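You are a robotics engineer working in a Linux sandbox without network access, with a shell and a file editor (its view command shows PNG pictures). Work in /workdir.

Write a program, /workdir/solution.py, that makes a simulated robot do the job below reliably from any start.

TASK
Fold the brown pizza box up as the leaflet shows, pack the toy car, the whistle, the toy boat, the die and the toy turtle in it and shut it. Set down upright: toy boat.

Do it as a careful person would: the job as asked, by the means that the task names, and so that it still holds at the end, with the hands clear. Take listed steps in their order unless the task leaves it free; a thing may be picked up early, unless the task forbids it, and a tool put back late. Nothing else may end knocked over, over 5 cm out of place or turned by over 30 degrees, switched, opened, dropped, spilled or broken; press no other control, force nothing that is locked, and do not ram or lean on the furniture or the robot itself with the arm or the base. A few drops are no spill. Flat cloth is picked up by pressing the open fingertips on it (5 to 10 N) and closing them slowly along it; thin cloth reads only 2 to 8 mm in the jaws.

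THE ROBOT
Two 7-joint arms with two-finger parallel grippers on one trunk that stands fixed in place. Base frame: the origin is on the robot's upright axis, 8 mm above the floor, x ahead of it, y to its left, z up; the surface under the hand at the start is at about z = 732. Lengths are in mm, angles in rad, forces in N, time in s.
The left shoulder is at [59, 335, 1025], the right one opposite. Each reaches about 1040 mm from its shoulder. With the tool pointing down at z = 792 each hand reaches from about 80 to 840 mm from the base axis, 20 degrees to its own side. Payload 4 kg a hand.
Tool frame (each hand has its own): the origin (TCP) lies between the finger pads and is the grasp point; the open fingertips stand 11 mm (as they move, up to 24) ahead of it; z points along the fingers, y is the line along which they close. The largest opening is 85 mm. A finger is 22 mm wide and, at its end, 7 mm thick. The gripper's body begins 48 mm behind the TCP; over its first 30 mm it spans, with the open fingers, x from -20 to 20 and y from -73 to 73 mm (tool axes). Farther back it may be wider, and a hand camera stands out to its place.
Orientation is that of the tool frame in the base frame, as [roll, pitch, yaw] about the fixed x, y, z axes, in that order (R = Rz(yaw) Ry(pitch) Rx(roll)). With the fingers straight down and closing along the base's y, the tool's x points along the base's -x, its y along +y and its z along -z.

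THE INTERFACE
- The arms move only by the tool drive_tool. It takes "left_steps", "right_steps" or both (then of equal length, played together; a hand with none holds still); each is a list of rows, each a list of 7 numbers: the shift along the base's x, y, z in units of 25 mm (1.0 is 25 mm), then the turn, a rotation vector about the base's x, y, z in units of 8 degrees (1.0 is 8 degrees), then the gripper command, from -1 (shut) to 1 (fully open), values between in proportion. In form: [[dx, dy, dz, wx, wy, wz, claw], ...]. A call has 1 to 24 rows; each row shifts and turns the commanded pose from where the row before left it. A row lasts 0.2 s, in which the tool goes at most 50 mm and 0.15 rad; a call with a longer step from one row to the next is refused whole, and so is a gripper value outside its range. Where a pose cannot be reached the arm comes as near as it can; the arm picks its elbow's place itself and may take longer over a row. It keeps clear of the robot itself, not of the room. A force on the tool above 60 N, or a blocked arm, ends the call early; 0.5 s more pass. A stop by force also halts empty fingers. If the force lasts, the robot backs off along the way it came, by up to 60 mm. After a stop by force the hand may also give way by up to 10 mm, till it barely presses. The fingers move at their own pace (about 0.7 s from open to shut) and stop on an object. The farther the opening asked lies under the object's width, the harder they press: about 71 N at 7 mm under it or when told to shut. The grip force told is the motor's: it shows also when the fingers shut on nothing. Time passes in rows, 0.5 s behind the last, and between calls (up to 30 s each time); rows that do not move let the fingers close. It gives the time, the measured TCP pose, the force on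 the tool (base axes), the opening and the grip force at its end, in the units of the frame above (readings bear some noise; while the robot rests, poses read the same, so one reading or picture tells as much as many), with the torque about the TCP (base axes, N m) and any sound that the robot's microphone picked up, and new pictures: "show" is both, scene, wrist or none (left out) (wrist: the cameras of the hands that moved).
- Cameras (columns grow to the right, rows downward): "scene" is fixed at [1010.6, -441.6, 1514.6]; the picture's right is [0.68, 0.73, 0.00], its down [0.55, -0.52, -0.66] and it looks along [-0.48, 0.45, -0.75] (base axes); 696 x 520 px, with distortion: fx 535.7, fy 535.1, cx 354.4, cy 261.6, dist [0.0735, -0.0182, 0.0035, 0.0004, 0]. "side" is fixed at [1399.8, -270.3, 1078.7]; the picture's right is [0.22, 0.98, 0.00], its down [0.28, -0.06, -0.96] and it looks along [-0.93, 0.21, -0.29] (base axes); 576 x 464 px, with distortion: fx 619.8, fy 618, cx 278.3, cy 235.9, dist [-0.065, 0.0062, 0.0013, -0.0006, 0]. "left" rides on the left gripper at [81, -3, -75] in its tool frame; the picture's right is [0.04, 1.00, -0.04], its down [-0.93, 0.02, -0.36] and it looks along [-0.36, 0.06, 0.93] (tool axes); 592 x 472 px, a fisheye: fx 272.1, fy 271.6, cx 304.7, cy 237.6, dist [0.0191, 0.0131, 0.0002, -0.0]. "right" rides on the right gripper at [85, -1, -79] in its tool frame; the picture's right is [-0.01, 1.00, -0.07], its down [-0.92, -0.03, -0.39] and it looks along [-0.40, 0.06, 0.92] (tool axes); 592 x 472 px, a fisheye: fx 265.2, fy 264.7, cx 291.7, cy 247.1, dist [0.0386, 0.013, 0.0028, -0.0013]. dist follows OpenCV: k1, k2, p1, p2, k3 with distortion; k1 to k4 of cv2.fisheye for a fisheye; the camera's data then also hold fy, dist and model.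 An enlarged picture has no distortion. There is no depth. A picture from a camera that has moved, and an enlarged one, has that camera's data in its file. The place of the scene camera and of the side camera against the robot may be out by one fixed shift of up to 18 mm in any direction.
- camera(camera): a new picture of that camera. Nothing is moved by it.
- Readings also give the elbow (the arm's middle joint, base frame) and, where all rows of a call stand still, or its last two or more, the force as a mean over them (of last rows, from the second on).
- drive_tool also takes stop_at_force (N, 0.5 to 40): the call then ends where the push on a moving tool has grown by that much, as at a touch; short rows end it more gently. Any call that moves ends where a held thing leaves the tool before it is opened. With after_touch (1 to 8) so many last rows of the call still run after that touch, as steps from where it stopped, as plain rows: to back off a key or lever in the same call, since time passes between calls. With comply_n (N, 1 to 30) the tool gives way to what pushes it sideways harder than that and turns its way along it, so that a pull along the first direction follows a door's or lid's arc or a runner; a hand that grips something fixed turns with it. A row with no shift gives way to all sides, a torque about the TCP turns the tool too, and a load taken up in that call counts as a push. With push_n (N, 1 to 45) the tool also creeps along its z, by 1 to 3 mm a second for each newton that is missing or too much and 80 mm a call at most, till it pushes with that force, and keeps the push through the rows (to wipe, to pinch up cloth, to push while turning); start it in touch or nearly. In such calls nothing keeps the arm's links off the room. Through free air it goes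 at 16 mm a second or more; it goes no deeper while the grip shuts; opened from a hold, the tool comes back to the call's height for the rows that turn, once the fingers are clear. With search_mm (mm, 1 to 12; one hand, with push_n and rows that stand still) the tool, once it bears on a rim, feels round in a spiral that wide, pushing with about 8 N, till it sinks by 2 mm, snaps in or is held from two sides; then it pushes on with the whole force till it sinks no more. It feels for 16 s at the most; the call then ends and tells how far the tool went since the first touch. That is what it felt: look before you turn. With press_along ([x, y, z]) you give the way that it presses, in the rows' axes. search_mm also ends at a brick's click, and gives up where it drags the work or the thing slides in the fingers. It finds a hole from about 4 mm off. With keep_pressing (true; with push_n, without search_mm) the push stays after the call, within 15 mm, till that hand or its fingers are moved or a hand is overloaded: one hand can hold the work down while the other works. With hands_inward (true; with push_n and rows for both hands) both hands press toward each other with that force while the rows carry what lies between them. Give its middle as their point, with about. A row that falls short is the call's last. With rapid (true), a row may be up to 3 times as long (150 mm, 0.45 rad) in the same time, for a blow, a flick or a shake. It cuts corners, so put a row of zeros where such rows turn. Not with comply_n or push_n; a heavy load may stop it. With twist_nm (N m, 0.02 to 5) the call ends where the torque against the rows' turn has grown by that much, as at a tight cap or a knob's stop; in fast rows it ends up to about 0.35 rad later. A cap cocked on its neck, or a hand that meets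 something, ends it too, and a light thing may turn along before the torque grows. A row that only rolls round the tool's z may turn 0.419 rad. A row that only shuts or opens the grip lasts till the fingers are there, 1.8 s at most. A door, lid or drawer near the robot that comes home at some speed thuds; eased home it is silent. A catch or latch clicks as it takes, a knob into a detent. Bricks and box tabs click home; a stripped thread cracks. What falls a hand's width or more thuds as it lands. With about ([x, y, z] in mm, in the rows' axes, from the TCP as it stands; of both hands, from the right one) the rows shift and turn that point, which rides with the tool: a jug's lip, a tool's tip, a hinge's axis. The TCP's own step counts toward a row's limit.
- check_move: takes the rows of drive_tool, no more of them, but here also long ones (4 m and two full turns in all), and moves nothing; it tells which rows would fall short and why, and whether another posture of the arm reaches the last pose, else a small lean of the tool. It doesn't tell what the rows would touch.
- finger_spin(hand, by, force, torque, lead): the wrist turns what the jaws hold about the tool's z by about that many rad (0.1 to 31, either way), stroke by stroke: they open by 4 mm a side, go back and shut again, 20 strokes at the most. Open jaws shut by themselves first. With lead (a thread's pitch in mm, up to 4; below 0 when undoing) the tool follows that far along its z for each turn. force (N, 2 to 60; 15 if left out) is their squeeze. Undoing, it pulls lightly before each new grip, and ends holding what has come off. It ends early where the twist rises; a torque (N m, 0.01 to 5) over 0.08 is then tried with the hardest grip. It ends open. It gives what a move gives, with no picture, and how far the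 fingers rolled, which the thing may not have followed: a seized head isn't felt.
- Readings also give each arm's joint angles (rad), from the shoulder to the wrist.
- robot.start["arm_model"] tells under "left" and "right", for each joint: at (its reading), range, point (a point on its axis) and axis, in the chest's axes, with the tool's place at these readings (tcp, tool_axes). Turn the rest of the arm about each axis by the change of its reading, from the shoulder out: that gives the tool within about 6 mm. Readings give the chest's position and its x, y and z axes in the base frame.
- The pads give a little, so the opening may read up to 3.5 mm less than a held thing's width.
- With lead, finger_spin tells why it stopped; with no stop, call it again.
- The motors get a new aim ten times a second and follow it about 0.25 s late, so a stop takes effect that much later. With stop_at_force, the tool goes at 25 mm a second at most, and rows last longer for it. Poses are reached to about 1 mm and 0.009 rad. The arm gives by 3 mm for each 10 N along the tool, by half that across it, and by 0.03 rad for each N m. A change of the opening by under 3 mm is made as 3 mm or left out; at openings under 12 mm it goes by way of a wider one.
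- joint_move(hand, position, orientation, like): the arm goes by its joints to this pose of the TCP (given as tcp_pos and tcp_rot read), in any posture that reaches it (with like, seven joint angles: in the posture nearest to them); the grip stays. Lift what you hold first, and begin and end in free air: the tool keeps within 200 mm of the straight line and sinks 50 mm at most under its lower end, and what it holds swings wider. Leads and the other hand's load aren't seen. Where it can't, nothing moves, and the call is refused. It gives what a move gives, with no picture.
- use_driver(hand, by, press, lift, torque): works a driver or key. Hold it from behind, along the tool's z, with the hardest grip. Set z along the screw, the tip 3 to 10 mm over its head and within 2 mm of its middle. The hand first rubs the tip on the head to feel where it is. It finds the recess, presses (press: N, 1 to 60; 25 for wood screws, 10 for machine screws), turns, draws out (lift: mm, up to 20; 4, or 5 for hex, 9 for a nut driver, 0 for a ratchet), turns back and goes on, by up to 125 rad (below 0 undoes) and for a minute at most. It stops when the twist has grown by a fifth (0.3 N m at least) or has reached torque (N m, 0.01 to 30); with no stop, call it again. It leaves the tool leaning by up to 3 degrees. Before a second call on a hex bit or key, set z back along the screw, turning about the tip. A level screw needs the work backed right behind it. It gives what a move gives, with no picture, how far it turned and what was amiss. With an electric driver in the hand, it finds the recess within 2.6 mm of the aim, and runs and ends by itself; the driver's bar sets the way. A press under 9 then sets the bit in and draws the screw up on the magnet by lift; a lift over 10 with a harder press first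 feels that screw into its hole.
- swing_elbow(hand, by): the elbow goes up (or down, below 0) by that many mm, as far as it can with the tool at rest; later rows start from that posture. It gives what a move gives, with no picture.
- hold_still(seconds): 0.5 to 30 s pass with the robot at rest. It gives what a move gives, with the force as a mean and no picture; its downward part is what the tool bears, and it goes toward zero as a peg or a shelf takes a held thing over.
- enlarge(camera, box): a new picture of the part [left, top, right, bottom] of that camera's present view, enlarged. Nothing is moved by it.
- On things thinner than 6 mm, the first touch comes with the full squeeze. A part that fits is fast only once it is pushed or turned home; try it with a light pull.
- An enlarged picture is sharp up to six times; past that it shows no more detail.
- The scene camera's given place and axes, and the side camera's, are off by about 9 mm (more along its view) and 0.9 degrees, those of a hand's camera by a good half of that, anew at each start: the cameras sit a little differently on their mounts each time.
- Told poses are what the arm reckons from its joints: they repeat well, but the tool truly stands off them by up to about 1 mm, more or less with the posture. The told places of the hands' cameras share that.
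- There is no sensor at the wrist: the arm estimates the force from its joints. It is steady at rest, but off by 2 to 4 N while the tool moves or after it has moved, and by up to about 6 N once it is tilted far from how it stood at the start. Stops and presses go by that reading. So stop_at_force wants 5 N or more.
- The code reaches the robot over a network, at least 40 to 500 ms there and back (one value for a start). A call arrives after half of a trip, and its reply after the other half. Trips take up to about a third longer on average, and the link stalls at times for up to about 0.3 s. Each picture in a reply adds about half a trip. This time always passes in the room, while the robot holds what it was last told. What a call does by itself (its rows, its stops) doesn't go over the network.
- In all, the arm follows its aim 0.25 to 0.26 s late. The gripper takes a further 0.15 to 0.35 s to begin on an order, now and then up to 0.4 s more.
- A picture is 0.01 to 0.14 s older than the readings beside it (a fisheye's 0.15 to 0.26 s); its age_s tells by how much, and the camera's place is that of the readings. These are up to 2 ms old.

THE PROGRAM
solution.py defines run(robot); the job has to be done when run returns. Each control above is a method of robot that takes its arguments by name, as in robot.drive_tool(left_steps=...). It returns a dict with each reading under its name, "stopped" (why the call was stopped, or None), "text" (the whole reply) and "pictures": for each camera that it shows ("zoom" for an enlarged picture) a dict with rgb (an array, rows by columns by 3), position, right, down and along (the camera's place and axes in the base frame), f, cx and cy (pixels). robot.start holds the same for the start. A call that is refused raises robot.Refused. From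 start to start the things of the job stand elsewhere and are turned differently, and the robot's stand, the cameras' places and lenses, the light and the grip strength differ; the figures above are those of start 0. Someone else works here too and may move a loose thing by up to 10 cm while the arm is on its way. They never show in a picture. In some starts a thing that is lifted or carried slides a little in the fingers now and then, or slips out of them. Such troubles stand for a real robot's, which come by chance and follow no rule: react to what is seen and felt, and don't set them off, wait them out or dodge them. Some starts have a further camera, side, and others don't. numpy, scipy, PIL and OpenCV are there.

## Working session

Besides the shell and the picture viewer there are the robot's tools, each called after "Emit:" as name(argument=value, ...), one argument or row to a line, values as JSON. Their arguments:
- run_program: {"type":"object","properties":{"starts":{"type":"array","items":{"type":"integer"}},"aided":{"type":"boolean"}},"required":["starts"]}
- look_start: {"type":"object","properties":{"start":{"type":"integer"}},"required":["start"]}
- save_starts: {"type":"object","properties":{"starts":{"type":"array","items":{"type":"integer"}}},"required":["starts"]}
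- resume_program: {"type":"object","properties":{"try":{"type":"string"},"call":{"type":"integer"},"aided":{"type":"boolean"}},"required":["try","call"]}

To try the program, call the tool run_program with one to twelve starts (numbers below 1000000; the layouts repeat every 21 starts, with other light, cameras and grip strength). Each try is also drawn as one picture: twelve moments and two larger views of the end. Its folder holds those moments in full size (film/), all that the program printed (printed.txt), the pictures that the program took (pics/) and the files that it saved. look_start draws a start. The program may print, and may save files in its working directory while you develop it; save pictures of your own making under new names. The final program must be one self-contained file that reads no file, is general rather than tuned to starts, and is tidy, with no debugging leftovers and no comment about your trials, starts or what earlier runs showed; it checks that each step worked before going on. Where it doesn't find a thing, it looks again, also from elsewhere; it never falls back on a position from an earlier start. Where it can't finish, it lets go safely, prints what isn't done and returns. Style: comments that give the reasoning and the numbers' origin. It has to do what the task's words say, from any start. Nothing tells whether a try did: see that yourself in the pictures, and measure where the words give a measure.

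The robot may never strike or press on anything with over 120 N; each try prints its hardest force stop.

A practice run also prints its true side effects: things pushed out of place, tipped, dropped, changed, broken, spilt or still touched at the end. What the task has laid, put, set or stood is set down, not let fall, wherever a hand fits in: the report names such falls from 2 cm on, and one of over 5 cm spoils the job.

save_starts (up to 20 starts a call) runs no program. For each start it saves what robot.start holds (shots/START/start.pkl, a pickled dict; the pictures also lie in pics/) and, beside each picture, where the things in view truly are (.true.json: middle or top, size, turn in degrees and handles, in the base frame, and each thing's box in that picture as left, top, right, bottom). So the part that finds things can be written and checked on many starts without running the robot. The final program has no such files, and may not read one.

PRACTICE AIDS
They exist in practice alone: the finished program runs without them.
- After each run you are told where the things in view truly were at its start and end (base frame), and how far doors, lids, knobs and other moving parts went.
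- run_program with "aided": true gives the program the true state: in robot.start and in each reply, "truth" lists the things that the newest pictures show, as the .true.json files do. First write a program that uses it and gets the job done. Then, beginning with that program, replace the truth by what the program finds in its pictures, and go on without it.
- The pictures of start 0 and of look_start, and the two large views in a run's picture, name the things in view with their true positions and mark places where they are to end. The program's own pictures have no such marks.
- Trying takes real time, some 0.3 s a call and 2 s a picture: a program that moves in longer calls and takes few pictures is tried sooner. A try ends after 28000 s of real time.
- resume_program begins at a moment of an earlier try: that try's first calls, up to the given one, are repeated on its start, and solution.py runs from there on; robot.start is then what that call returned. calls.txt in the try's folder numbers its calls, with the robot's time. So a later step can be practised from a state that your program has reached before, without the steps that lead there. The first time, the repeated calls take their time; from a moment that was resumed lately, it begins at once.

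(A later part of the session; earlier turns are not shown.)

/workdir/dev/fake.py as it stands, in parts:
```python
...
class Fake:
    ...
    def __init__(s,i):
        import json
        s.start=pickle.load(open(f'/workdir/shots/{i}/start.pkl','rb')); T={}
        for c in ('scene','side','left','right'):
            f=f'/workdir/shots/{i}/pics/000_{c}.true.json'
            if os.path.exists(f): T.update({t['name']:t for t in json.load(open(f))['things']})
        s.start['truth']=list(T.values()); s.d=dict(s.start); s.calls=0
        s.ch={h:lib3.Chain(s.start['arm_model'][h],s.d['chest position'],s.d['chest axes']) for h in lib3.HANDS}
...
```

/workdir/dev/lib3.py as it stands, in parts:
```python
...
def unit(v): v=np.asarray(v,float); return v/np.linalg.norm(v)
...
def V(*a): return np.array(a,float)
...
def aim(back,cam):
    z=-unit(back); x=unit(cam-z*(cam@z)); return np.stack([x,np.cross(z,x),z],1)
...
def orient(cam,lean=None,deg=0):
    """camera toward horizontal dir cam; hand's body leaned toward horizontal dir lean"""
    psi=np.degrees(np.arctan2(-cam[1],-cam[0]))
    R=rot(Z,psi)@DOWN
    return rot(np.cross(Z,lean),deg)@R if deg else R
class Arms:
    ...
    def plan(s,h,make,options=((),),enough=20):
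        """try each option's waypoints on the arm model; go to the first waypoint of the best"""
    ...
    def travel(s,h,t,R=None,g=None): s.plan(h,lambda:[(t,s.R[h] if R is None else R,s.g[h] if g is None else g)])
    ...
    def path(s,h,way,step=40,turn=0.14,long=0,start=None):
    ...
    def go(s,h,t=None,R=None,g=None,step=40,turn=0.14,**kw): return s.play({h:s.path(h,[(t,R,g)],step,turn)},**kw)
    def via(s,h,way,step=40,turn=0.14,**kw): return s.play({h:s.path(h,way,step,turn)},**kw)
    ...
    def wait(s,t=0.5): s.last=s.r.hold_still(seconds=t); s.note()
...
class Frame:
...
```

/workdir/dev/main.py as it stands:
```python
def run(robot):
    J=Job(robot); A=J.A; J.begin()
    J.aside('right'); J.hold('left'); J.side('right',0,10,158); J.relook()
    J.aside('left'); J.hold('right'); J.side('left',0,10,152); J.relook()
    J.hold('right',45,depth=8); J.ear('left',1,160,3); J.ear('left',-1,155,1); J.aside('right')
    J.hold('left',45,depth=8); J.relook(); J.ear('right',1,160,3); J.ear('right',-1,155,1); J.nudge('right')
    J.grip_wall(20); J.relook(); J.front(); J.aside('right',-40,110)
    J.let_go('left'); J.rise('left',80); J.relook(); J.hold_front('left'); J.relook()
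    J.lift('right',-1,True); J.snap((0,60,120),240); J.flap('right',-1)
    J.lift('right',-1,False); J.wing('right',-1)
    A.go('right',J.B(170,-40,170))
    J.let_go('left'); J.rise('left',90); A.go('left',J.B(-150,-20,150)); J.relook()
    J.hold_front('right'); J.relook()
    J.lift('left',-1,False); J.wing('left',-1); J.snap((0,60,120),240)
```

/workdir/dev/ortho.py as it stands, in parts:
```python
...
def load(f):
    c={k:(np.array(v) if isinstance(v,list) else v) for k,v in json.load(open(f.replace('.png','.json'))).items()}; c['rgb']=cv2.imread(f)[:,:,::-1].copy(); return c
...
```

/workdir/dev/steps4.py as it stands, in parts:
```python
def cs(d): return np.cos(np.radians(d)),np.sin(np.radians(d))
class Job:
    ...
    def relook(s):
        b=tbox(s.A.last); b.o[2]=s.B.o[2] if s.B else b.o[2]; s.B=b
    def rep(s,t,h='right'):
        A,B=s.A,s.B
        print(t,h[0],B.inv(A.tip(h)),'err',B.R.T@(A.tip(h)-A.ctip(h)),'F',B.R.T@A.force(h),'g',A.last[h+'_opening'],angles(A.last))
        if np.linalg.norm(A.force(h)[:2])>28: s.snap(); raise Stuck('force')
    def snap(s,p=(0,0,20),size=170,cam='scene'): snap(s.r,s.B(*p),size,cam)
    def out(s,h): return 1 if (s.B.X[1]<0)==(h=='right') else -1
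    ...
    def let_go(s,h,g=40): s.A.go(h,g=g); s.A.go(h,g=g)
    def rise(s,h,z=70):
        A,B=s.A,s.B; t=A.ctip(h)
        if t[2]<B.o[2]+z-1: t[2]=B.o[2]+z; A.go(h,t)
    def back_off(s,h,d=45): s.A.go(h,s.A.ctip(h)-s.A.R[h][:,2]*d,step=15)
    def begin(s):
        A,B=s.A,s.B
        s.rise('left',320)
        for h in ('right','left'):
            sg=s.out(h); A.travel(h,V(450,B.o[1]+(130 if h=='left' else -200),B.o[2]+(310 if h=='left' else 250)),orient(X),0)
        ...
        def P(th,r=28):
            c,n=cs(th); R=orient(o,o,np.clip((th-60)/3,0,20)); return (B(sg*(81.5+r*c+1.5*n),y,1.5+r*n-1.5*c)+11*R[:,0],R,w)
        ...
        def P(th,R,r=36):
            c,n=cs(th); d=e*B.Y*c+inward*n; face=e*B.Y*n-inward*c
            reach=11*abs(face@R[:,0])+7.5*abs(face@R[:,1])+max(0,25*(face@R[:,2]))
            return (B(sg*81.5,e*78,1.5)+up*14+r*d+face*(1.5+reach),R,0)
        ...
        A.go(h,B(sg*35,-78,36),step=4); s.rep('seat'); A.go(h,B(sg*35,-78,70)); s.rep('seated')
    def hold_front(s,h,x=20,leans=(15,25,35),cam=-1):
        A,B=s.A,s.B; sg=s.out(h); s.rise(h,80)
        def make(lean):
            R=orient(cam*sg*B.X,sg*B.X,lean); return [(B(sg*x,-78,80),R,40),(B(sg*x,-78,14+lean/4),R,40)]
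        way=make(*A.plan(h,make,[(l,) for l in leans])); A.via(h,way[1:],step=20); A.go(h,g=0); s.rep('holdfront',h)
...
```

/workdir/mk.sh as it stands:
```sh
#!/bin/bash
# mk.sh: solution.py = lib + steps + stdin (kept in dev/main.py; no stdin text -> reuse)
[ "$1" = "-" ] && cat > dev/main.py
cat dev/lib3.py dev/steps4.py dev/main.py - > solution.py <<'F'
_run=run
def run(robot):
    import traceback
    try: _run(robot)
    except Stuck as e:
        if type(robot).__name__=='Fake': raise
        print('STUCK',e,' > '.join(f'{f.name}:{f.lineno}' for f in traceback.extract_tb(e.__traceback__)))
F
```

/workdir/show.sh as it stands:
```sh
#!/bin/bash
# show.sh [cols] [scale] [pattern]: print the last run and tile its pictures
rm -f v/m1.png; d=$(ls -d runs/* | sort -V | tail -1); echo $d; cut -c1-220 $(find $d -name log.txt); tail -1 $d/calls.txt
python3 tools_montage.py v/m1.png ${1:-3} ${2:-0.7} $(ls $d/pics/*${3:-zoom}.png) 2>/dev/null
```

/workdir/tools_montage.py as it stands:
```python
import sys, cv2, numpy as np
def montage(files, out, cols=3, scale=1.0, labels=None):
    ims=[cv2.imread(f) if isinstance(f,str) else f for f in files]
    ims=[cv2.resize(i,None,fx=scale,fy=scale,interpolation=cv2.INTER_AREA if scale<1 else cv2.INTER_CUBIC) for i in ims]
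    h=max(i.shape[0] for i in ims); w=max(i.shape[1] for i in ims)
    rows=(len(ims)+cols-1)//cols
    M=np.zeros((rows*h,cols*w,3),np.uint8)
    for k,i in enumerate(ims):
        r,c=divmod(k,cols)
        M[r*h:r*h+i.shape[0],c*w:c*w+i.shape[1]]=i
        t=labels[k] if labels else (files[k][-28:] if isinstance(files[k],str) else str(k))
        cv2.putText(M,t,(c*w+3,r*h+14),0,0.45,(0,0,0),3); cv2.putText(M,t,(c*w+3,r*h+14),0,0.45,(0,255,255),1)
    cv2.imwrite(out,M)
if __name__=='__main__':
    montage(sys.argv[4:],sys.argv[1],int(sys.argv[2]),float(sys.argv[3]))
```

View /workdir/v/m1.png

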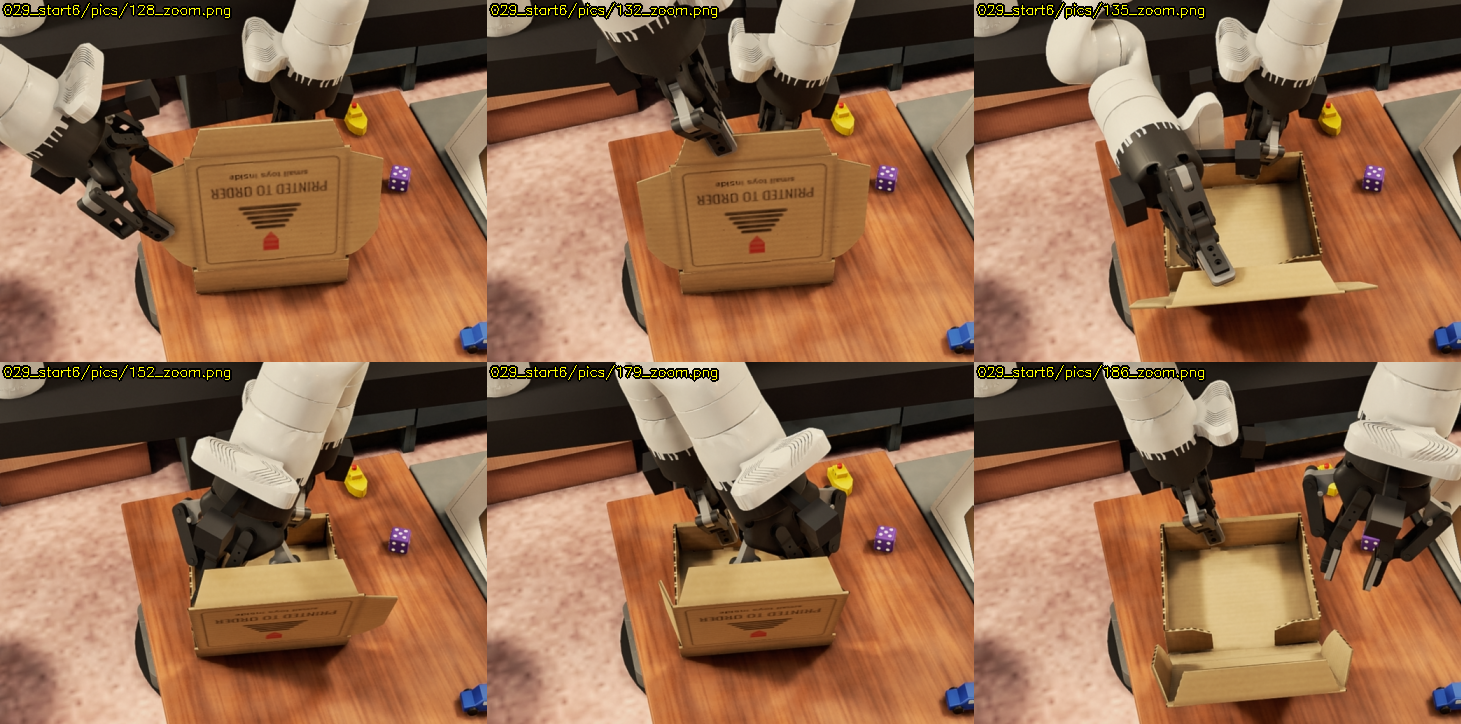

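```bash
cd /workdir && tail -1 runs/029_start6/log.txt; grep -e '^up r' -e '^winggrip' runs/029_start6/log.txt | cut -c100-; cp dev/main.py dev/main_029.py
```

```text
wingfree l [-94.2 129.6 154.5] err [ 0.1 -1.  -0.4] F [0.1 3.2 1.8] g 29.9 box[554.0, -34.0, 742.0] -95.0 t0 wt=82 iw=99 fw=90 rfe=90 lfe=90 llw=70 rs=89 ls=90 lf=72
.0 t2 ls=92 rfe=88 lbe=88 iw=3 wt=4 fw=82 lfe=89 rs=83 bw=1
 t0 wt=81 iw=99 fw=90 lfe=90 rlw=3 rfe=90 ls=90 rs=89 rbe=90
 wt=82 iw=99 fw=90 lfe=90 rlw=2 rfe=90 rs=89 ls=90 rbe=90
0] -95.0 t0 wt=82 iw=99 fw=90 lfe=90 rfe=90 ls=90 l=6 lf=72
0] -95.0 t0 wt=82 iw=99 fw=90 rfe=90 lfe=90 rs=89 l=5 lf=72
```

```bash
cd /workdir
python3 - <<'E'
t=open('dev/steps4.py').read()
t=t.replace("LEAF4=",'''    def fork(s,sg,a,w,xa,cam,lean=35,rho=125,r=24):
        B=s.B; c,n=cs(w); ac,an=cs(a)
        pa=B(sg*xa,81.5+rho*ac+2*an,1.5+rho*an-2*ac); d=sg*B.X*(77+r*c+1.5*n-xa)+B.Y*(1.5*c-r*n-2)
        o=unit(np.cross(Z,d))*sg; R=orient(cam*o,o,lean)
        return (pa+d/2+11*cam*R[:,0],R,np.linalg.norm(d))
    def crease(s,h,cam,top=165,hold=3):
        A,B=s.A,s.B; sg=s.out(h)
        up=[s.fork(sg,a,50,64,cam) for a in np.linspace(28,90,8)]; t,R,g=up[0]
        fold=[s.fork(sg,90,w,np.interp(w,(50,120),(64,54)),cam) for w in np.linspace(60,top,9)]
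        A.plan(h,lambda:[(t+sg*B.X*50+Z*40,R,g)]+up+fold); A.via(h,[(t+sg*B.X*40,R,g)]+up,step=15); s.rep('up',h); s.snap((0,60,100),200)
        A.via(h,fold[:4],step=5); s.rep('half',h); A.via(h,fold[4:],step=5); s.rep('creased',h); s.snap((0,60,100),200); A.wait(hold)
        A.via(h,[(t_,R_,g_+4) for t_,R_,g_ in fold[::-1]]+up[::-1]+[(t+sg*B.X*50,R,g),(t+sg*B.X*70+Z*70,R,g)],step=20); s.rep('free',h)
    def lid_pt(s,x,phi,u,n=1.5):
        c,m=cs(phi); return s.B(x,81.5-u*c+n*m,42.8+u*m+n*c)
    def push_lid(s,h,cam):
        A,B=s.A,s.B; sg=s.out(h); o=sg*B.X; R=orient(cam*o,o,45)
        way=[(B(sg*70,81.5+135*cs(a)[0]+9,1.5+135*cs(a)[1]-20*cs(a)[0]),R,0) for a in np.linspace(28,90,7)]
        way+=[(s.lid_pt(sg*70,p,92,10),R,0) for p in np.linspace(80,25,7)]; t=way[0][0]
        A.plan(h,lambda:[(t+o*50+Z*40,R,0)]+way); A.via(h,[(t+o*40,R,0)]+way[:10],step=15); s.rep('lid',h); s.snap((0,0,80),200)
        A.via(h,way[10:],step=6); s.rep('lid',h); s.snap((0,0,60),170)
    def straddle(s,sg,phi,f,cam,r=20,lean=20,x=20,g=None):
        B=s.B; c,n=cs(f); pa=s.lid_pt(sg*x,phi,92); pb=s.lid_pt(sg*x,phi,153.3+r*c+1.5*n,1.5*c-r*n)
        y=unit(pb-pa); g=g or np.linalg.norm(pb-pa); up=np.cross(y,B.X); R=aim(up*cs(lean)[0]+sg*B.X*cs(lean)[1],cam*sg*B.X)
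        return (pa+y*g/2-11*cam*R[:,0],R,g)
    def stop(s,h):
        A,B=s.A,s.B; sg=s.out(h); o=sg*B.X
        def make(cam,lean): R=orient(cam*o,o,lean); return [(B(sg*130,125,80),R,0),(B(0,125,60),R,0),(B(0,92,14),R,0)]
        way=make(*A.plan(h,make,[(1,30),(-1,30),(1,40)])); A.via(h,[way[1],(B(0,110,14),None,0)]); A.via(h,way[2:],step=6); s.rep('stop',h)
    def tuck(s,h,cam):
        A,B=s.A,s.B; sg=s.out(h); S=lambda *a,**k:s.straddle(sg,*a,cam,x=5,**k)
        A.via(h,[S(20,0,g=0.01),S(20,0,g=80),S(18,50,g=80)],step=8); s.rep('straddle',h); s.snap((0,0,60),150)
        A.via(h,[S(18,f) for f in (60,75,90,106)],step=3); s.rep('flapin',h); s.snap((0,0,60),150)
        A.via(h,[S(p,106) for p in (15,12,9)],step=3); s.rep('entered',h); s.snap((0,0,60),150)
        A.via(h,[S(9,50,g=82),S(6,20,g=82),S(0,0,g=82),S(-4,-10,g=82)],step=3); s.rep('shut',h); s.snap((0,0,60),150)
LEAF6=dict(centre=[660,323,872],yaw=5)
LEAF4=''')
t=t.replace("def hold_front(s,h,x=20,leans=(15,25,35),cam=-1):","def hold_front(s,h,x=20,leans=(15,25,35),cam=-1,z=14):").replace("14+lean/4","z+lean/4")
open('dev/steps4.py','w').write(t)
E
./mk.sh - <<'E'
def run(robot):
    J=Job(robot,LEAF6); A=J.A; J.B.o[2]=739.7
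    if type(robot).__name__=='Fake': J.begin(); J.hold_front('right')
    A.g['right']=0
    A.go('left',J.B(-150,130,160)); J.crease('left',-1); A.go('left',J.B(-160,-40,130))
    J.let_go('right'); J.rise('right',90); A.go('right',J.B(150,-20,150)); J.relook()
    J.hold_front('left',52,(40,),1,20); J.relook(); A.go('right',J.B(170,100,150))
    J.crease('right',-1); J.relook(); J.push_lid('right',-1)
    J.let_go('left',20); J.back_off('left',70); A.go('left',J.B(-150,-40,90)); J.rep('alone'); J.relook(); J.stop('left'); J.tuck('right',-1)
    A.wait(10); J.rise('right',110); J.rep('end'); A.go('left',J.B(0,120,14)); A.go('left',J.B(-120,120,110)); A.go('right',J.B(150,-40,150)); A.wait(10); J.rep('end'); J.snap((0,0,30),150)
E
python3 dev/fake.py -v 6
```

```text
6 20s 7 calls Stuck('reach') run:385 > run:376 > crease:345 > plan:97 | plan left () [ -0.9 173.1 146.9  21.8] 28 1 (5, 46, array([ 0.3,  1.3,  0. ,  0. , -0.1,  1.9, -1.1]))
plan right () [ 68.9 292.2 390.6  90.8] 24 0
plan left () [ 47.3 192.9  95.1  88.6] 24 0
plan right (15,) [ 70.3  89.4 217.9  70.8] 12 0
plan left () [ -0.9 173.1 146.9  21.8] 28 1 (5, 46, array([ 0.3,  1.3,  0. ,  0. , -0.1,  1.9, -1.1]))
```

```bash
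cd /workdir && cat > dev/plot_layouts.py <<'E'
import sys,json,os,numpy as np,cv2
sys.path.insert(0,'dev')
def things(i):
    T={}
    for j in (i,i+21):
        for c in ('scene','side','left','right'):
            f=f'shots/{j}/pics/000_{c}.true.json'
            if os.path.exists(f):
                for t in json.load(open(f))['things']: T.setdefault(t['name'],t)
    return T
half=[(76,-171),(83,-122),(121,-130),(122,125),(77,125),(110,165),(110,256),(77,276),(61,308)]
out=np.array(half+[(-x,y) for x,y in half[::-1]],float)
def R(d): c,s=np.cos(np.radians(d)),np.sin(np.radians(d)); return np.array([[c,-s],[s,c]])
ims=[]
for i in range(21):
    T=things(i); im=np.full((260,230,3),255,np.uint8); px=lambda P:np.stack([(480-P[...,1])/4,(1040-P[...,0])/4],-1).astype(np.int32)
    b=T['brown pizza box']; cv2.fillPoly(im,[px(out@R(b['yaw']).T+b['centre'][:2])],(140,190,220))
    for n,col in (('brown pizza box',(90,140,180)),('box leaflet',(200,200,200)),('toy car',(255,0,0)),('whistle',(0,0,255)),('toy boat',(0,200,230)),('die',(160,0,130)),('toy turtle',(0,160,0))):
        if n in T: t=T[n]; cv2.fillPoly(im,[px(np.array([(1,1),(1,-1),(-1,-1),(-1,1)])*t['size'][:2]/2@R(t['yaw']).T+t['centre'][:2])],col)
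    for y in (335,-335): c=tuple(px(np.array([59.,y])).tolist()); cv2.circle(im,c,4,(0,0,0),-1); cv2.circle(im,c,178,(0,0,0),1)
    cv2.putText(im,f"{i} ({b['centre'][0]:.0f},{b['centre'][1]:.0f}) {b['yaw']:.0f}",(3,12),0,0.42,(0,0,0)); cv2.rectangle(im,(0,0),(229,259),(0,0,0)); ims.append(im)
cv2.imwrite('v/lay.png',np.vstack([np.hstack(ims[k:k+7]) for k in (0,7,14)]))
E
python3 dev/plot_layouts.py
```

```text
(no output)
```

View /workdir/v/lay.png

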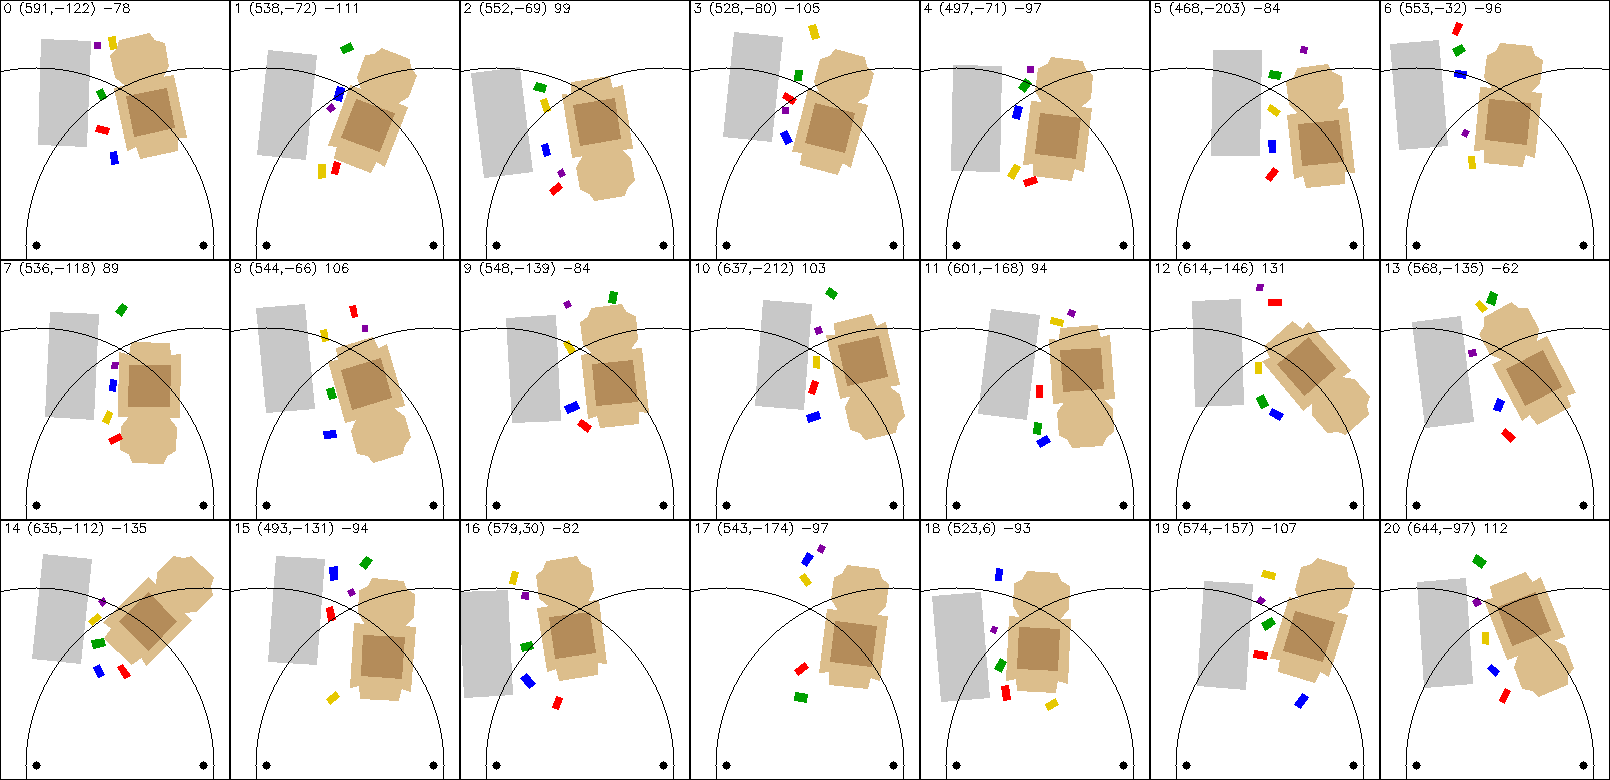

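```bash
cd /workdir
python3 - <<'E'
t=open('dev/steps4.py').read()
t=t.replace("    def fork(s,",'''    def turn(s,x=560,yaw=90):
        A,B=s.A,s.B; h='right'; s.rise(h,80); goal=V(B.o[0]+np.clip(x-B.o[0],-45,45),B.o[1],B.o[2]); d=(yaw-B.yaw+180)%360-180
        def make(cam,d):
            R=orient(cam*B.X); way=[(B(0,-78,80),R,40),(B(0,-78,16),R,40)]
            for u,z in [(0,10),(0,45)]+[(u,45) for u in np.linspace(0,1,2+int(abs(d)/15))[1:]]+[(1,8),(1,0)]:
                F=Frame(B.o+(goal-B.o)*u,B.yaw+d*u); way.append((F(0,-78,16+z),orient(cam*F.X),0))
            return way
        way=make(*A.plan(h,make,[(c,e) for e in ([d,d-360*np.sign(d)] if abs(d)>90 else [d]) for c in (1,-1)]))
        A.via(h,way[1:2],step=20); A.go(h,g=0); A.via(h,way[2:],step=20); s.B=Frame(goal,yaw); s.rep('turned',h)
    def fork(s,''')
a=t.index("    def crease(s,h"); b=t.index("    def lid_pt")
t=t[:a]+'''    def crease(s,h,top=165,hold=3):
        A,B=s.A,s.B; sg=s.out(h)
        def make(cam,lean):
            up=[s.fork(sg,a,50,64,cam,lean) for a in np.linspace(30,90,8)]; t,R,g=up[0]
            return [(t+sg*B.X*50+Z*40,R,g),(t+sg*B.X*40,R,g)]+up+[s.fork(sg,90,w,np.interp(w,(50,120),(64,54)),cam,35) for w in np.linspace(60,top,9)]
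        way=make(*A.plan(h,make,[(1,35),(-1,35),(1,25),(-1,25)])); A.via(h,way[1:10],step=15); s.rep('up',h); s.snap((0,60,100),200)
        A.via(h,way[10:14],step=5); s.rep('half',h); A.via(h,way[14:],step=5); s.rep('creased',h); s.snap((0,60,100),200); A.wait(hold)
        A.via(h,[(t_,R_,g_+4) for t_,R_,g_ in way[::-1]],step=20); s.rep('free',h)
'''+t[b:]
a=t.index("    def push_lid(s,h"); b=t.index("    def straddle")
t=t[:a]+'''    def push_lid(s,h):
        A,B=s.A,s.B; sg=s.out(h); o=sg*B.X
        def make(cam):
            R=orient(cam*o,o,45)
            way=[(B(sg*70,81.5+135*cs(a)[0]+9,1.5+135*cs(a)[1]-20*cs(a)[0]),R,0) for a in np.linspace(28,90,7)]
            way+=[(s.lid_pt(sg*70,p,92,10),R,0) for p in np.linspace(80,25,7)]; t=way[0][0]
            return [(t+o*50+Z*40,R,0),(t+o*40,R,0)]+way
        cam,=A.plan(h,make,[(1,),(-1,)]); way=make(cam); A.via(h,way[1:12],step=15); s.rep('lid',h); s.snap((0,0,80),200)
        A.via(h,way[12:],step=6); s.rep('lid',h); s.snap((0,0,60),170); return cam
'''+t[b:]
open('dev/steps4.py','w').write(t)
E
./mk.sh - <<'E'
def run(robot):
    fake=type(robot).__name__=='Fake'
    J=Job(robot,None if fake else LEAF6); A=J.A
    if fake: J.begin(); J.hold_front('right'); J.relook=lambda:0
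    else: J.B.o[2]=739.7; A.g['right']=0; A.go('left',J.B(-150,130,160))
    A.travel('left',J.B.o+V(-120,300,330),orient(Y)); J.let_go('right'); J.rise('right',80); J.relook(); J.turn(); J.relook()
    A.travel('left',J.B(170,150,170)); J.crease('left'); A.go('left',J.B(170,100,130)); A.travel('left',J.B(160,-40,130),orient(Y,Y,30))
    J.let_go('right'); J.rise('right',90); A.go('right',J.B(-170,-20,150)); J.relook()
    J.hold_front('left',52,(40,),1,20); J.relook(); A.go('right',J.B(-170,130,150))
    J.crease('right'); J.relook(); cam=J.push_lid('right')
    J.let_go('left',20); J.back_off('left',70); A.go('left',J.B(150,-40,90)); J.rep('alone'); J.relook(); J.stop('left'); J.tuck('right',cam)
    A.wait(10); J.rise('right',110); J.rep('end'); A.go('left',J.B(0,120,14)); A.go('left',J.B(120,120,110)); A.go('right',J.B(-150,-40,150)); A.wait(10); J.rep('end'); J.snap((0,0,30),150)
E
sed -i "s/for c in ('scene','side','left','right'):/for j,c in [(j,c) for j in ((i+21)%42,i) for c in ('scene','side','left','right')]:/; s#shots/{i}/pics/000_{c}#shots/{j}/pics/000_{c}#" dev/fake.py
python3 dev/fake.py | cut -c1-220
```

```text
0 82s 34 calls Stuck('reach') run:400 > run:394 > crease:355 > plan:97 | plan right (1, 35) [ -2.2 246.8 400.6  92.7] 17 0 (12, 35, array([-0.7,  0.3, -0.8,  2.6,  0.6, -0.1,  2.7]))
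1 78s 36 calls Stuck('reach') run:400 > run:394 > crease:355 > plan:97 | plan right (1, 35) [ -0.6 272.  395.   94.1] 9 2 (6, 27, array([-0.5,  0.3, -0.8,  2.5, -0.5, -0. , -2.1]))
2 75s 36 calls Stuck('reach') run:400 > run:394 > crease:355 > plan:97 | plan right (1, 35) [ -0.1 246.8 403.6  93.2] 17 2 (9, 35, array([ 0.1,  0.2, -0.2,  2.4, -0.5,  0.2,  3.1]))
3 79s 36 calls Stuck('reach') run:400 > run:394 > crease:355 > plan:97 | plan right (1, 35) [ -0.3 272.2 398.6  94.3] 9 3 (6, 27, array([-0.6,  0.3, -0.8,  2.5, -0.5, -0. , -2. ]))
4 79s 36 calls Stuck('reach') run:400 > run:394 > crease:355 > plan:97 | plan right (1, 35) [ -0.3 272.2 380.6  94.1] 9 0 (5, 27, array([ 0.5,  0.2,  0.3,  2.5, -1.2,  0.2, -1.2]))
5 83s 35 calls Stuck('reach') run:400 > run:394 > crease:355 > plan:97 | plan right (1, 25) [ -1.9 245.7 391.3  96.1] 17 0 (7, 35, array([-0.4,  0.2, -0.1,  2.4, -0.3,  0.5,  3.1]))
6 76s 36 calls Stuck('reach') run:400 > run:394 > crease:355 > plan:97 | plan right (1, 35) [ -0.5 272.3 402.5  91.6] 9 0 (6, 27, array([ 0.6,  0.2,  0.3,  2.5, -2. ,  0.2, -0.7]))
7 74s 35 calls Stuck('reach') run:400 > run:394 > crease:355 > plan:97 | plan right (1, 35) [ -2.3 246.7 365.8  92.1] 17 0 (12, 35, array([-0.7,  0.3, -0.7,  2.6,  0.7, -0.1,  2.5]))
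8 75s 35 calls Stuck('reach') run:400 > run:394 > crease:355 > plan:97 | plan right (1, 35) [ -0.2 246.7 362.3  89.5] 17 0 (12, 35, array([-0.2,  0.2, -0.4,  2.5,  1.2, -0.1,  1.8]))
9 82s 34 calls Stuck('reach') run:400 > run:394 > crease:355 > plan:97 | plan right (1, 35) [ -0.5 246.6 358.4  90.6] 17 0 (12, 35, array([-0.9,  0.4, -0.9,  2.5,  1. ,  0. ,  2.3]))
10 72s 33 calls Stuck('reach') run:400 > run:394 > crease:355 > plan:97 | plan right (1, 35) [ -0.4 246.7 375.2  60.4] 17 0 (16, 35, array([-1.4,  0.9, -1.3,  2.5,  1.9,  0.4,  2.3]))
11 77s 35 calls Stuck('reach') run:400 > run:394 > crease:355 > plan:97 | plan right (1, 35) [ -0.  247.  364.1  90.8] 17 2 (12, 35, array([-1.1,  0.4, -1. ,  2.5,  0.4,  0.1,  3.1]))
12 74s 33 calls Stuck('reach') run:400 > run:394 > crease:355 > plan:97 | plan right (-1, 35) [ -0.6 236.6 394.2  94.1] 9 1 (6, 27, array([-0.1,  0.2,  0.1,  2.5, -1.5,  0.4,  2.4]))
13 84s 36 calls Stuck('reach') run:400 > run:394 > crease:355 > plan:97 | plan right (1, 35) [ -0.4 246.6 381.2  93. ] 17 0 (12, 35, array([-0.9,  0.3, -0.9,  2.5,  0.4,  0. ,  2.8]))
14 73s 35 calls Stuck('reach') run:400 > run:394 > crease:355 > plan:97 | plan right (1, 35) [ -0.2 246.4 405.3  90.8] 40 1 (32, 58, array([-0.2,  0.3, -0.2,  2.5,  1.1, -0.2,  1.7]))
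15 80s 37 calls Stuck('reach') run:400 > run:394 > crease:355 > plan:97 | plan right (-1, 35) [ -0.4 258.6 417.5  94.3] 17 0 (10, 35, array([-0.2,  0.2, -0.1,  2.5, -1.1,  0.3,  1. ]))
16 43s 16 calls Stuck('reach') run:400 > run:391 > crease:355 > plan:97 | plan left (-1, 35) [ -1.3 148.1 101.5  95. ] 17 0 (13, 35, array([-0.2,  0.2, -0.7,  2.5, -0.7, -0.1,  0.5]))
17 0s 0 calls KeyError('box leaflet') run:400 > run:387 > __init__:190 | 
18 38s 16 calls Stuck('reach') run:400 > run:391 > crease:355 > plan:97 | plan left (1, 25) [ -0.8 134.4  60.8  87.1] 9 1 (9, 27, array([ 0.3,  0.5, -0.3,  2.5, -0.4, -0.3, -2.7]))
19 81s 36 calls Stuck('reach') run:400 > run:394 > crease:355 > plan:97 | plan right (-1, 35) [ -0.  258.8 390.6  91.9] 17 0 (12, 35, array([-1. ,  0.4, -0.9,  2.5, -0.3,  0. ,  0.6]))
20 73s 36 calls Stuck('reach') run:400 > run:394 > crease:355 > plan:97 | plan right (1, 35) [ -0.5 223.6 356.5  90.5] 32 0 (26, 50, array([ 0.2,  0.3,  0.2,  2.5, -2. ,  0.4, -0. ]))
```

```bash
cd /workdir && python3 - <<'E'
t=open('dev/steps4.py').read()
t=t.replace("pa=B(sg*xa,81.5+rho*ac+2*an,1.5+rho*an-2*ac)","pa=B(sg*xa,83.5+190*ac,194.6*an-36)")
t=t.replace("for a in np.linspace(30,90,8)]; t,R,g=up[0]","for a in np.linspace(40,90,8)]; t,R,g=up[0]")
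t=t.replace("s.fork(sg,a,50,64,cam,lean)","s.fork(sg,a,50,60,cam,lean)").replace("np.interp(w,(50,120),(64,54)),cam,35)","np.interp(w,(50,120),(60,54)),cam,np.interp(w,(50,165),(lean,35)))")
t=t.replace("[(1,35),(-1,35),(1,25),(-1,25)]","[(1,12),(-1,12)]")
open('dev/steps4.py','w').write(t)
f=open('dev/fake.py').read()
f=f.replace("        s.start['truth']=","        T.setdefault('box leaflet',dict(name='box leaflet',centre=[600,165,870],yaw=0))\n        s.start['truth']=")
open('dev/fake.py','w').write(f)
E
./mk.sh; python3 dev/fake.py | cut -c1-220
```

```text
0 169s 70 calls ok | 
1 168s 73 calls ok | 
2 159s 70 calls ok | 
3 124s 55 calls Stuck('reach') run:400 > run:395 > stop:376 > plan:97 | plan left (1, 30) [ 93.2 257.   -2.   67.2] 5 0 (0, 9, array([-0.1,  0.8, -0.3,  1.6, -0.6,  0.8, -1.2]))
4 123s 55 calls Stuck('reach') run:400 > run:395 > stop:376 > plan:97 | plan left (1, 30) [44.6 96.9  1.  65.3] 5 0 (8, 9, array([ 0.4,  0.8, -0.2,  1.8, -0.9,  0.4, -1.2]))
5 83s 35 calls Stuck('reach') run:400 > run:394 > crease:355 > plan:97 | plan right (-1, 12) [ -0.2 234.7 386.9  96.2] 9 1 (7, 27, array([ 0.3,  0. ,  0.5,  2.5, -0.3,  0.5,  1.1]))
6 167s 73 calls ok | 
7 115s 52 calls Stuck('reach') run:400 > run:395 > stop:376 > plan:97 | plan left (1, 30) [ 94.5 256.8  -8.4  64.8] 5 0 (0, 9, array([ 0. ,  0.8, -0.3,  1.6, -0.7,  0.7, -1.2]))
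8 117s 52 calls Stuck('reach') run:400 > run:395 > stop:376 > plan:97 | plan left (1, 30) [ 91.9 257.   -4.3  67.2] 5 0 (0, 9, array([-0.1,  0.8, -0.2,  1.6, -0.7,  0.8, -1.2]))
9 124s 52 calls Stuck('reach') run:400 > run:395 > stop:376 > plan:97 | plan left (1, 30) [ 95.8 257.   -0.8  66.2] 5 0 (0, 9, array([ 0.2,  0.8, -0.1,  1.6, -0.9,  0.8, -1.2]))
10 115s 51 calls Stuck('reach') run:400 > run:395 > stop:376 > plan:97 | plan left (1, 30) [117.1 256.9  -0.7  58.6] 5 0 (0, 9, array([ 0.3,  0.9, -0.1,  1.4, -0.8,  0.8, -1.4]))
11 74s 34 calls Stuck('reach') run:400 > run:394 > crease:355 > plan:97 | plan right (-1, 12) [  0.3 157.2 306.9  84.9] 9 0 (26, 27, array([-0.2,  0.5, -0. ,  1.9, -0.7,  1. ,  2.2]))
12 163s 71 calls ok | 
13 170s 71 calls ok | 
14 165s 71 calls ok | 
15 79s 35 calls Stuck('reach') run:400 > run:394 > crease:355 > plan:97 | plan right (1, 12) [ -0.  268.9 428.4  94.3] 9 0 (8, 27, array([ 0.9,  0. ,  0.8,  2.5, -0.3,  0.4, -2.5]))
16 170s 73 calls ok | 
17 79s 35 calls Stuck('reach') run:400 > run:394 > crease:355 > plan:97 | plan right (-1, 12) [  0.8 157.2 317.3  69.6] 16 1 (33, 34, array([-0.9,  0.8, -1. ,  1.8,  0. ,  0.8,  1.6]))
18 123s 54 calls Stuck('reach') run:400 > run:395 > stop:376 > plan:97 | plan left (1, 30) [ 92.  257.   -9.   60.6] 5 0 (0, 9, array([-0.4,  0.9, -0.6,  1.6, -0.3,  0.8, -1.3]))
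19 78s 35 calls Stuck('reach') run:400 > run:394 > crease:355 > plan:97 | plan right (-1, 12) [  1.5 157.1 325.9  72.6] 16 0 (33, 34, array([-0.8,  0.7, -0.9,  1.8, -0.1,  0.8,  1.6]))
20 119s 55 calls Stuck('reach') run:400 > run:395 > stop:376 > plan:97 | plan left (1, 30) [108.3 256.8  -3.1  60.6] 5 0 (0, 9, array([ 0. ,  0.9, -0.2,  1.4, -0.7,  0.8, -1.2]))
```

Emit:
resume_program(
  try="029_start6",
  call=151,
  aided=true,
)

```text
start 6: the program ran to its end; ended at 527 s after 70 calls; force stops 0; side effects: none; picture: runs/030_start6/film.png
truly, at the start (base frame, mm): brown pizza box middle [553.0, -32.0, 741.0], turned -96.0 degrees; toy car middle [743.0, 159.0, 751.0], turned -97.0 degrees; brown pizza box inside top [555.0, -32.0, 743.0], turned -96.0 degrees; whistle middle [924.0, 171.0, 748.0], turned -22.0 degrees; toy boat middle [390.0, 113.0, 754.0], turned 6.0 degrees; die middle [507.0, 138.0, 751.0], turned -115.0 degrees; toy turtle middle [839.0, 164.0, 749.0], turned 120.0 degrees; box leaflet middle [660.0, 323.0, 872.0], turned 5.0 degrees; brown pizza box right front ear middle [440.0, -123.0, 741.0], turned to -0.0 degrees (shut 90.0, open 0.0); brown pizza box front wall middle [451.0, -22.0, 741.0], turned to -0.0 degrees (shut 90.0, open 0.0); brown pizza box wall top middle [427.0, -20.0, 741.0], turned to 0.0 degrees (shut 90.0, open 0.0); brown pizza box inner wall middle [404.0, -17.0, 741.0], turned to 0.0 degrees (shut 90.0, open 0.0); brown pizza box right side middle [543.0, -134.0, 741.0], turned to 0.0 degrees (shut 90.0, open 0.0); folded orange t-shirt middle [501.0, 550.0, 771.0], turned 96.0 degrees; brown pizza box left front ear middle [459.0, 80.0, 741.0], turned to -0.0 degrees (shut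 90.0, open 0.0); folded orange t-shirt middle [492.0, 545.0, 750.0], turned 93.0 degrees
truly, at the end (base frame, mm): brown pizza box middle [773.0, 145.0, 755.0], turned 120.0 degrees; toy car middle [811.0, 204.0, 751.0], turned -57.0 degrees; brown pizza box inside top [771.0, 144.0, 757.0], turned 120.0 degrees; whistle middle [924.0, 171.0, 748.0], turned -22.0 degrees; toy boat middle [390.0, 113.0, 754.0], turned 6.0 degrees; die middle [507.0, 138.0, 751.0], turned -115.0 degrees; toy turtle middle [839.0, 164.0, 749.0], turned 120.0 degrees; brown pizza box right lid wing middle [609.0, 139.0, 836.0], turned to 88.3 degrees (shut 90.0, open 0.0); brown pizza box lid flap middle [613.0, 52.0, 903.0], turned to 74.0 degrees (shut 90.0, open 0.0); brown pizza box lid middle [637.0, 66.0, 826.0], turned to 31.7 degrees (shut 90.0, open 0.0); brown pizza box left lid wing middle [687.0, 5.0, 836.0], turned to 87.7 degrees (shut 90.0, open 0.0); brown pizza box right back ear middle [673.0, 155.0, 762.0], turned to 89.7 degrees (shut 90.0, open 0.0); brown pizza box back wall middle [687.0, 95.0, 751.0], turned to 37.3 degrees (shut 90.0, open 0.0); brown pizza box left back ear middle [731.0, 53.0, 762.0], turned to 87.4 degrees (shut 90.0, open 0.0); box leaflet middle [660.0, 326.0, 872.0], turned 5.0 degrees; brown pizza box right side middle [728.0, 214.0, 776.0], turned to 88.6 degrees (shut 90.0, open 0.0)
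truly, parts that move: brown pizza box right front ear turns from 90 (shut) to 0 (open) degrees: -0 at the start, -15.9 to 153.3 on the way, 89.5 at the end; brown pizza box front wall turns from 90 (shut) to 0 (open) degrees: -0 at the start, -0 to 91.1 on the way, 89.3 at the end; brown pizza box wall top turns from 90 (shut) to 0 (open) degrees: 0 at the start, 0 to 98.3 on the way, 81.9 at the end; brown pizza box inner wall turns from 90 (shut) to 0 (open) degrees: 0 at the start, 0 to 108.5 on the way, 97 at the end; brown pizza box right side turns from 90 (shut) to 0 (open) degrees: 0 at the start, 0 to 141.4 on the way, 88.6 at the end; brown pizza box left front ear turns from 90 (shut) to 0 (open) degrees: -0 at the start, -6.3 to 152.7 on the way, 89.5 at the end; brown pizza box left side turns from 90 (shut) to 0 (open) degrees: 0 at the start, 0 to 137.3 on the way, 89.7 at the end; brown pizza box right back ear turns from 90 (shut) to 0 (open) degrees: 0 at the start, -15.9 to 156.9 on the way, 89.7 at the end
```

```bash
cd /workdir && ./show.sh 4 0.55 | grep -v -e '   plan' | sed -E 's/ (wt=8[0-9]|iw=9[0-9]|fw=(89|90|91)|[lr][fb]e=(8[89]|9[01])|[lr]s=(89|90))//g'
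```

```text
runs/030_start6
turned r [  0.  -78.7  19.1] err [ 0.  -0.7  3.1] F [-2.1  1.9  6.5] g 9.5 box[561.0, -33.0, 741.0] 90.0 t0
up l [ 83.1  82.8 155.4] err [ 0.9 -0.3 -0.9] F [-0.9  0.2  0.3] g 38.8 box[561.0, -33.0, 741.0] 90.0 t0 rlw=70 lf=72 l=6
half l [ 74.2  76.  154.2] err [ 0.8 -0.6 -0.3] F [-0.1 -1.7  1.9] g 29.9 box[561.0, -33.0, 741.0] 90.0 t0 rlw=95 lf=72 l=6
creased l [ 64.8  78.8 151.8] err [ 1.7 -0.1 -0.5] F [ 1.2 -2.   0. ] g 11.9 box[561.0, -35.0, 741.0] 91.0 t0 rlw=152 lf=72 l=6
free l [132.4 228.2 126.3] err [ 0.3 -0.5 -0.5] F [-0.7 -1.9  0.1] g 42.5 box[561.0, -33.0, 741.0] 90.0 t0 rlw=88 lf=72
holdfront l [ 52.3 -79.5  29. ] err [ 0.3 -1.5 -1. ] F [-0.5 -3.1 -0.1] g 9.5 box[562.0, -33.0, 741.0] 90.0 t0 bw=41
   swing err 0.01 in 1.5s [-0.3 -0.2 -0.4]
up r [-82.8  83.5 156.5] err [-0.6  0.4  0.2] F [-2.1  3.  -1. ] g 40.8 box[562.0, -33.0, 741.0] 90.0 t0 llw=70 lf=72 l=6
half r [-74.5  76.1 154.8] err [-1.1 -0.5  0.3] F [-3.5  1.1  2.1] g 32.0 box[561.0, -32.0, 742.0] 89.0 t0 llw=90 lf=72 l=6
creased r [-64.9  78.7 153.1] err [-1.8 -0.2  0.8] F [-5.5  2.   0.4] g 12.2 box[561.0, -31.0, 742.0] 89.0 t0 llw=150 lf=72 l=6
free r [-132.4  229.1  126.1] err [-0.2  0.5 -0.7] F [-1.6 -0.3 -1.4] g 41.1 box[562.0, -33.0, 742.0] 90.0 t0 llw=88 lf=72
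lid r [-70.2  46.3 128.4] err [-0.2 -0.3 -0.1] F [-2.2  3.9 -0.5] g 0.0 box[563.0, -33.0, 743.0] 90.0 t1 llw=88 l=27 lf=72 rlw=88
lid r [-71.5   2.3  91.1] err [-1.5 -0.   0.4] F [-3.3  2.9  2.6] g 0.0 box[564.0, -34.0, 741.0] 91.0 t0 llw=88 rlw=100 lf=72
alone r [-70.7   2.   90.5] err [-0.7 -0.3 -0.3] F [-2.2  1.4  0.5] g 0.0 box[561.0, -32.0, 741.0] 94.0 t0 llw=88 l=61 rlw=88 lf=72
stop l [ 1.  89.8 14.7] err [ 1.  -2.2  0.7] F [ 0.6 -0.8  4.7] g 0.0 box[576.0, -26.0, 741.0] 95.0 t0 bw=91 llw=88 l=53 lf=72 rlw=88
straddle r [  5.9 -45.   80.8] err [ 0.5 -0.1  0.1] F [-2.5  1.7  1. ] g 80.2 box[709.0, 105.0, 741.0] 119.0 t0 llw=88 l=36 bw=55 lf=72 rlw=88
flapin r [  5.2 -36.5  75.3] err [-0.1 -0.4  0. ] F [-0.9 -0.7  0.2] g 61.5 box[709.0, 106.0, 741.0] 119.0 t0 llw=88 l=34 bw=50 lf=72 rlw=88
entered r [  5.9 -40.1  58.9] err [ 0.6 -0.4  2.5] F [-0.1  1.9  4.6] g 61.5 box[711.0, 105.0, 742.0] 121.0 t1 llw=88 l=51 bw=38 lf=91 rlw=88
shut r [  5.2 -51.   40.7] err [-0.1  0.5  0.1] F [-0.8 -0.2  2. ] g 81.9 box[773.0, 145.0, 755.0] 120.0 t10 llw=88 l=33 lf=77 lbe=87 bw=36 rlw=88
end r [  4.1 -51.7 110.8] err [-1.3 -0.2  0.8] F [-1.9  0.7 -0.7] g 81.9 box[773.0, 145.0, 755.0] 120.0 t10 llw=88 lf=74 l=32 rlw=88 lbe=87 bw=37
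end r [-150.5  -40.7  150.1] err [-0.5 -0.7  0.1] F [-1.6  0.   0.9] g 81.9 box[773.0, 145.0, 755.0] 120.0 t10 rlw=88 lf=74 l=32 llw=88 bw=37 lbe=87
221 527.0 s enlarge
```

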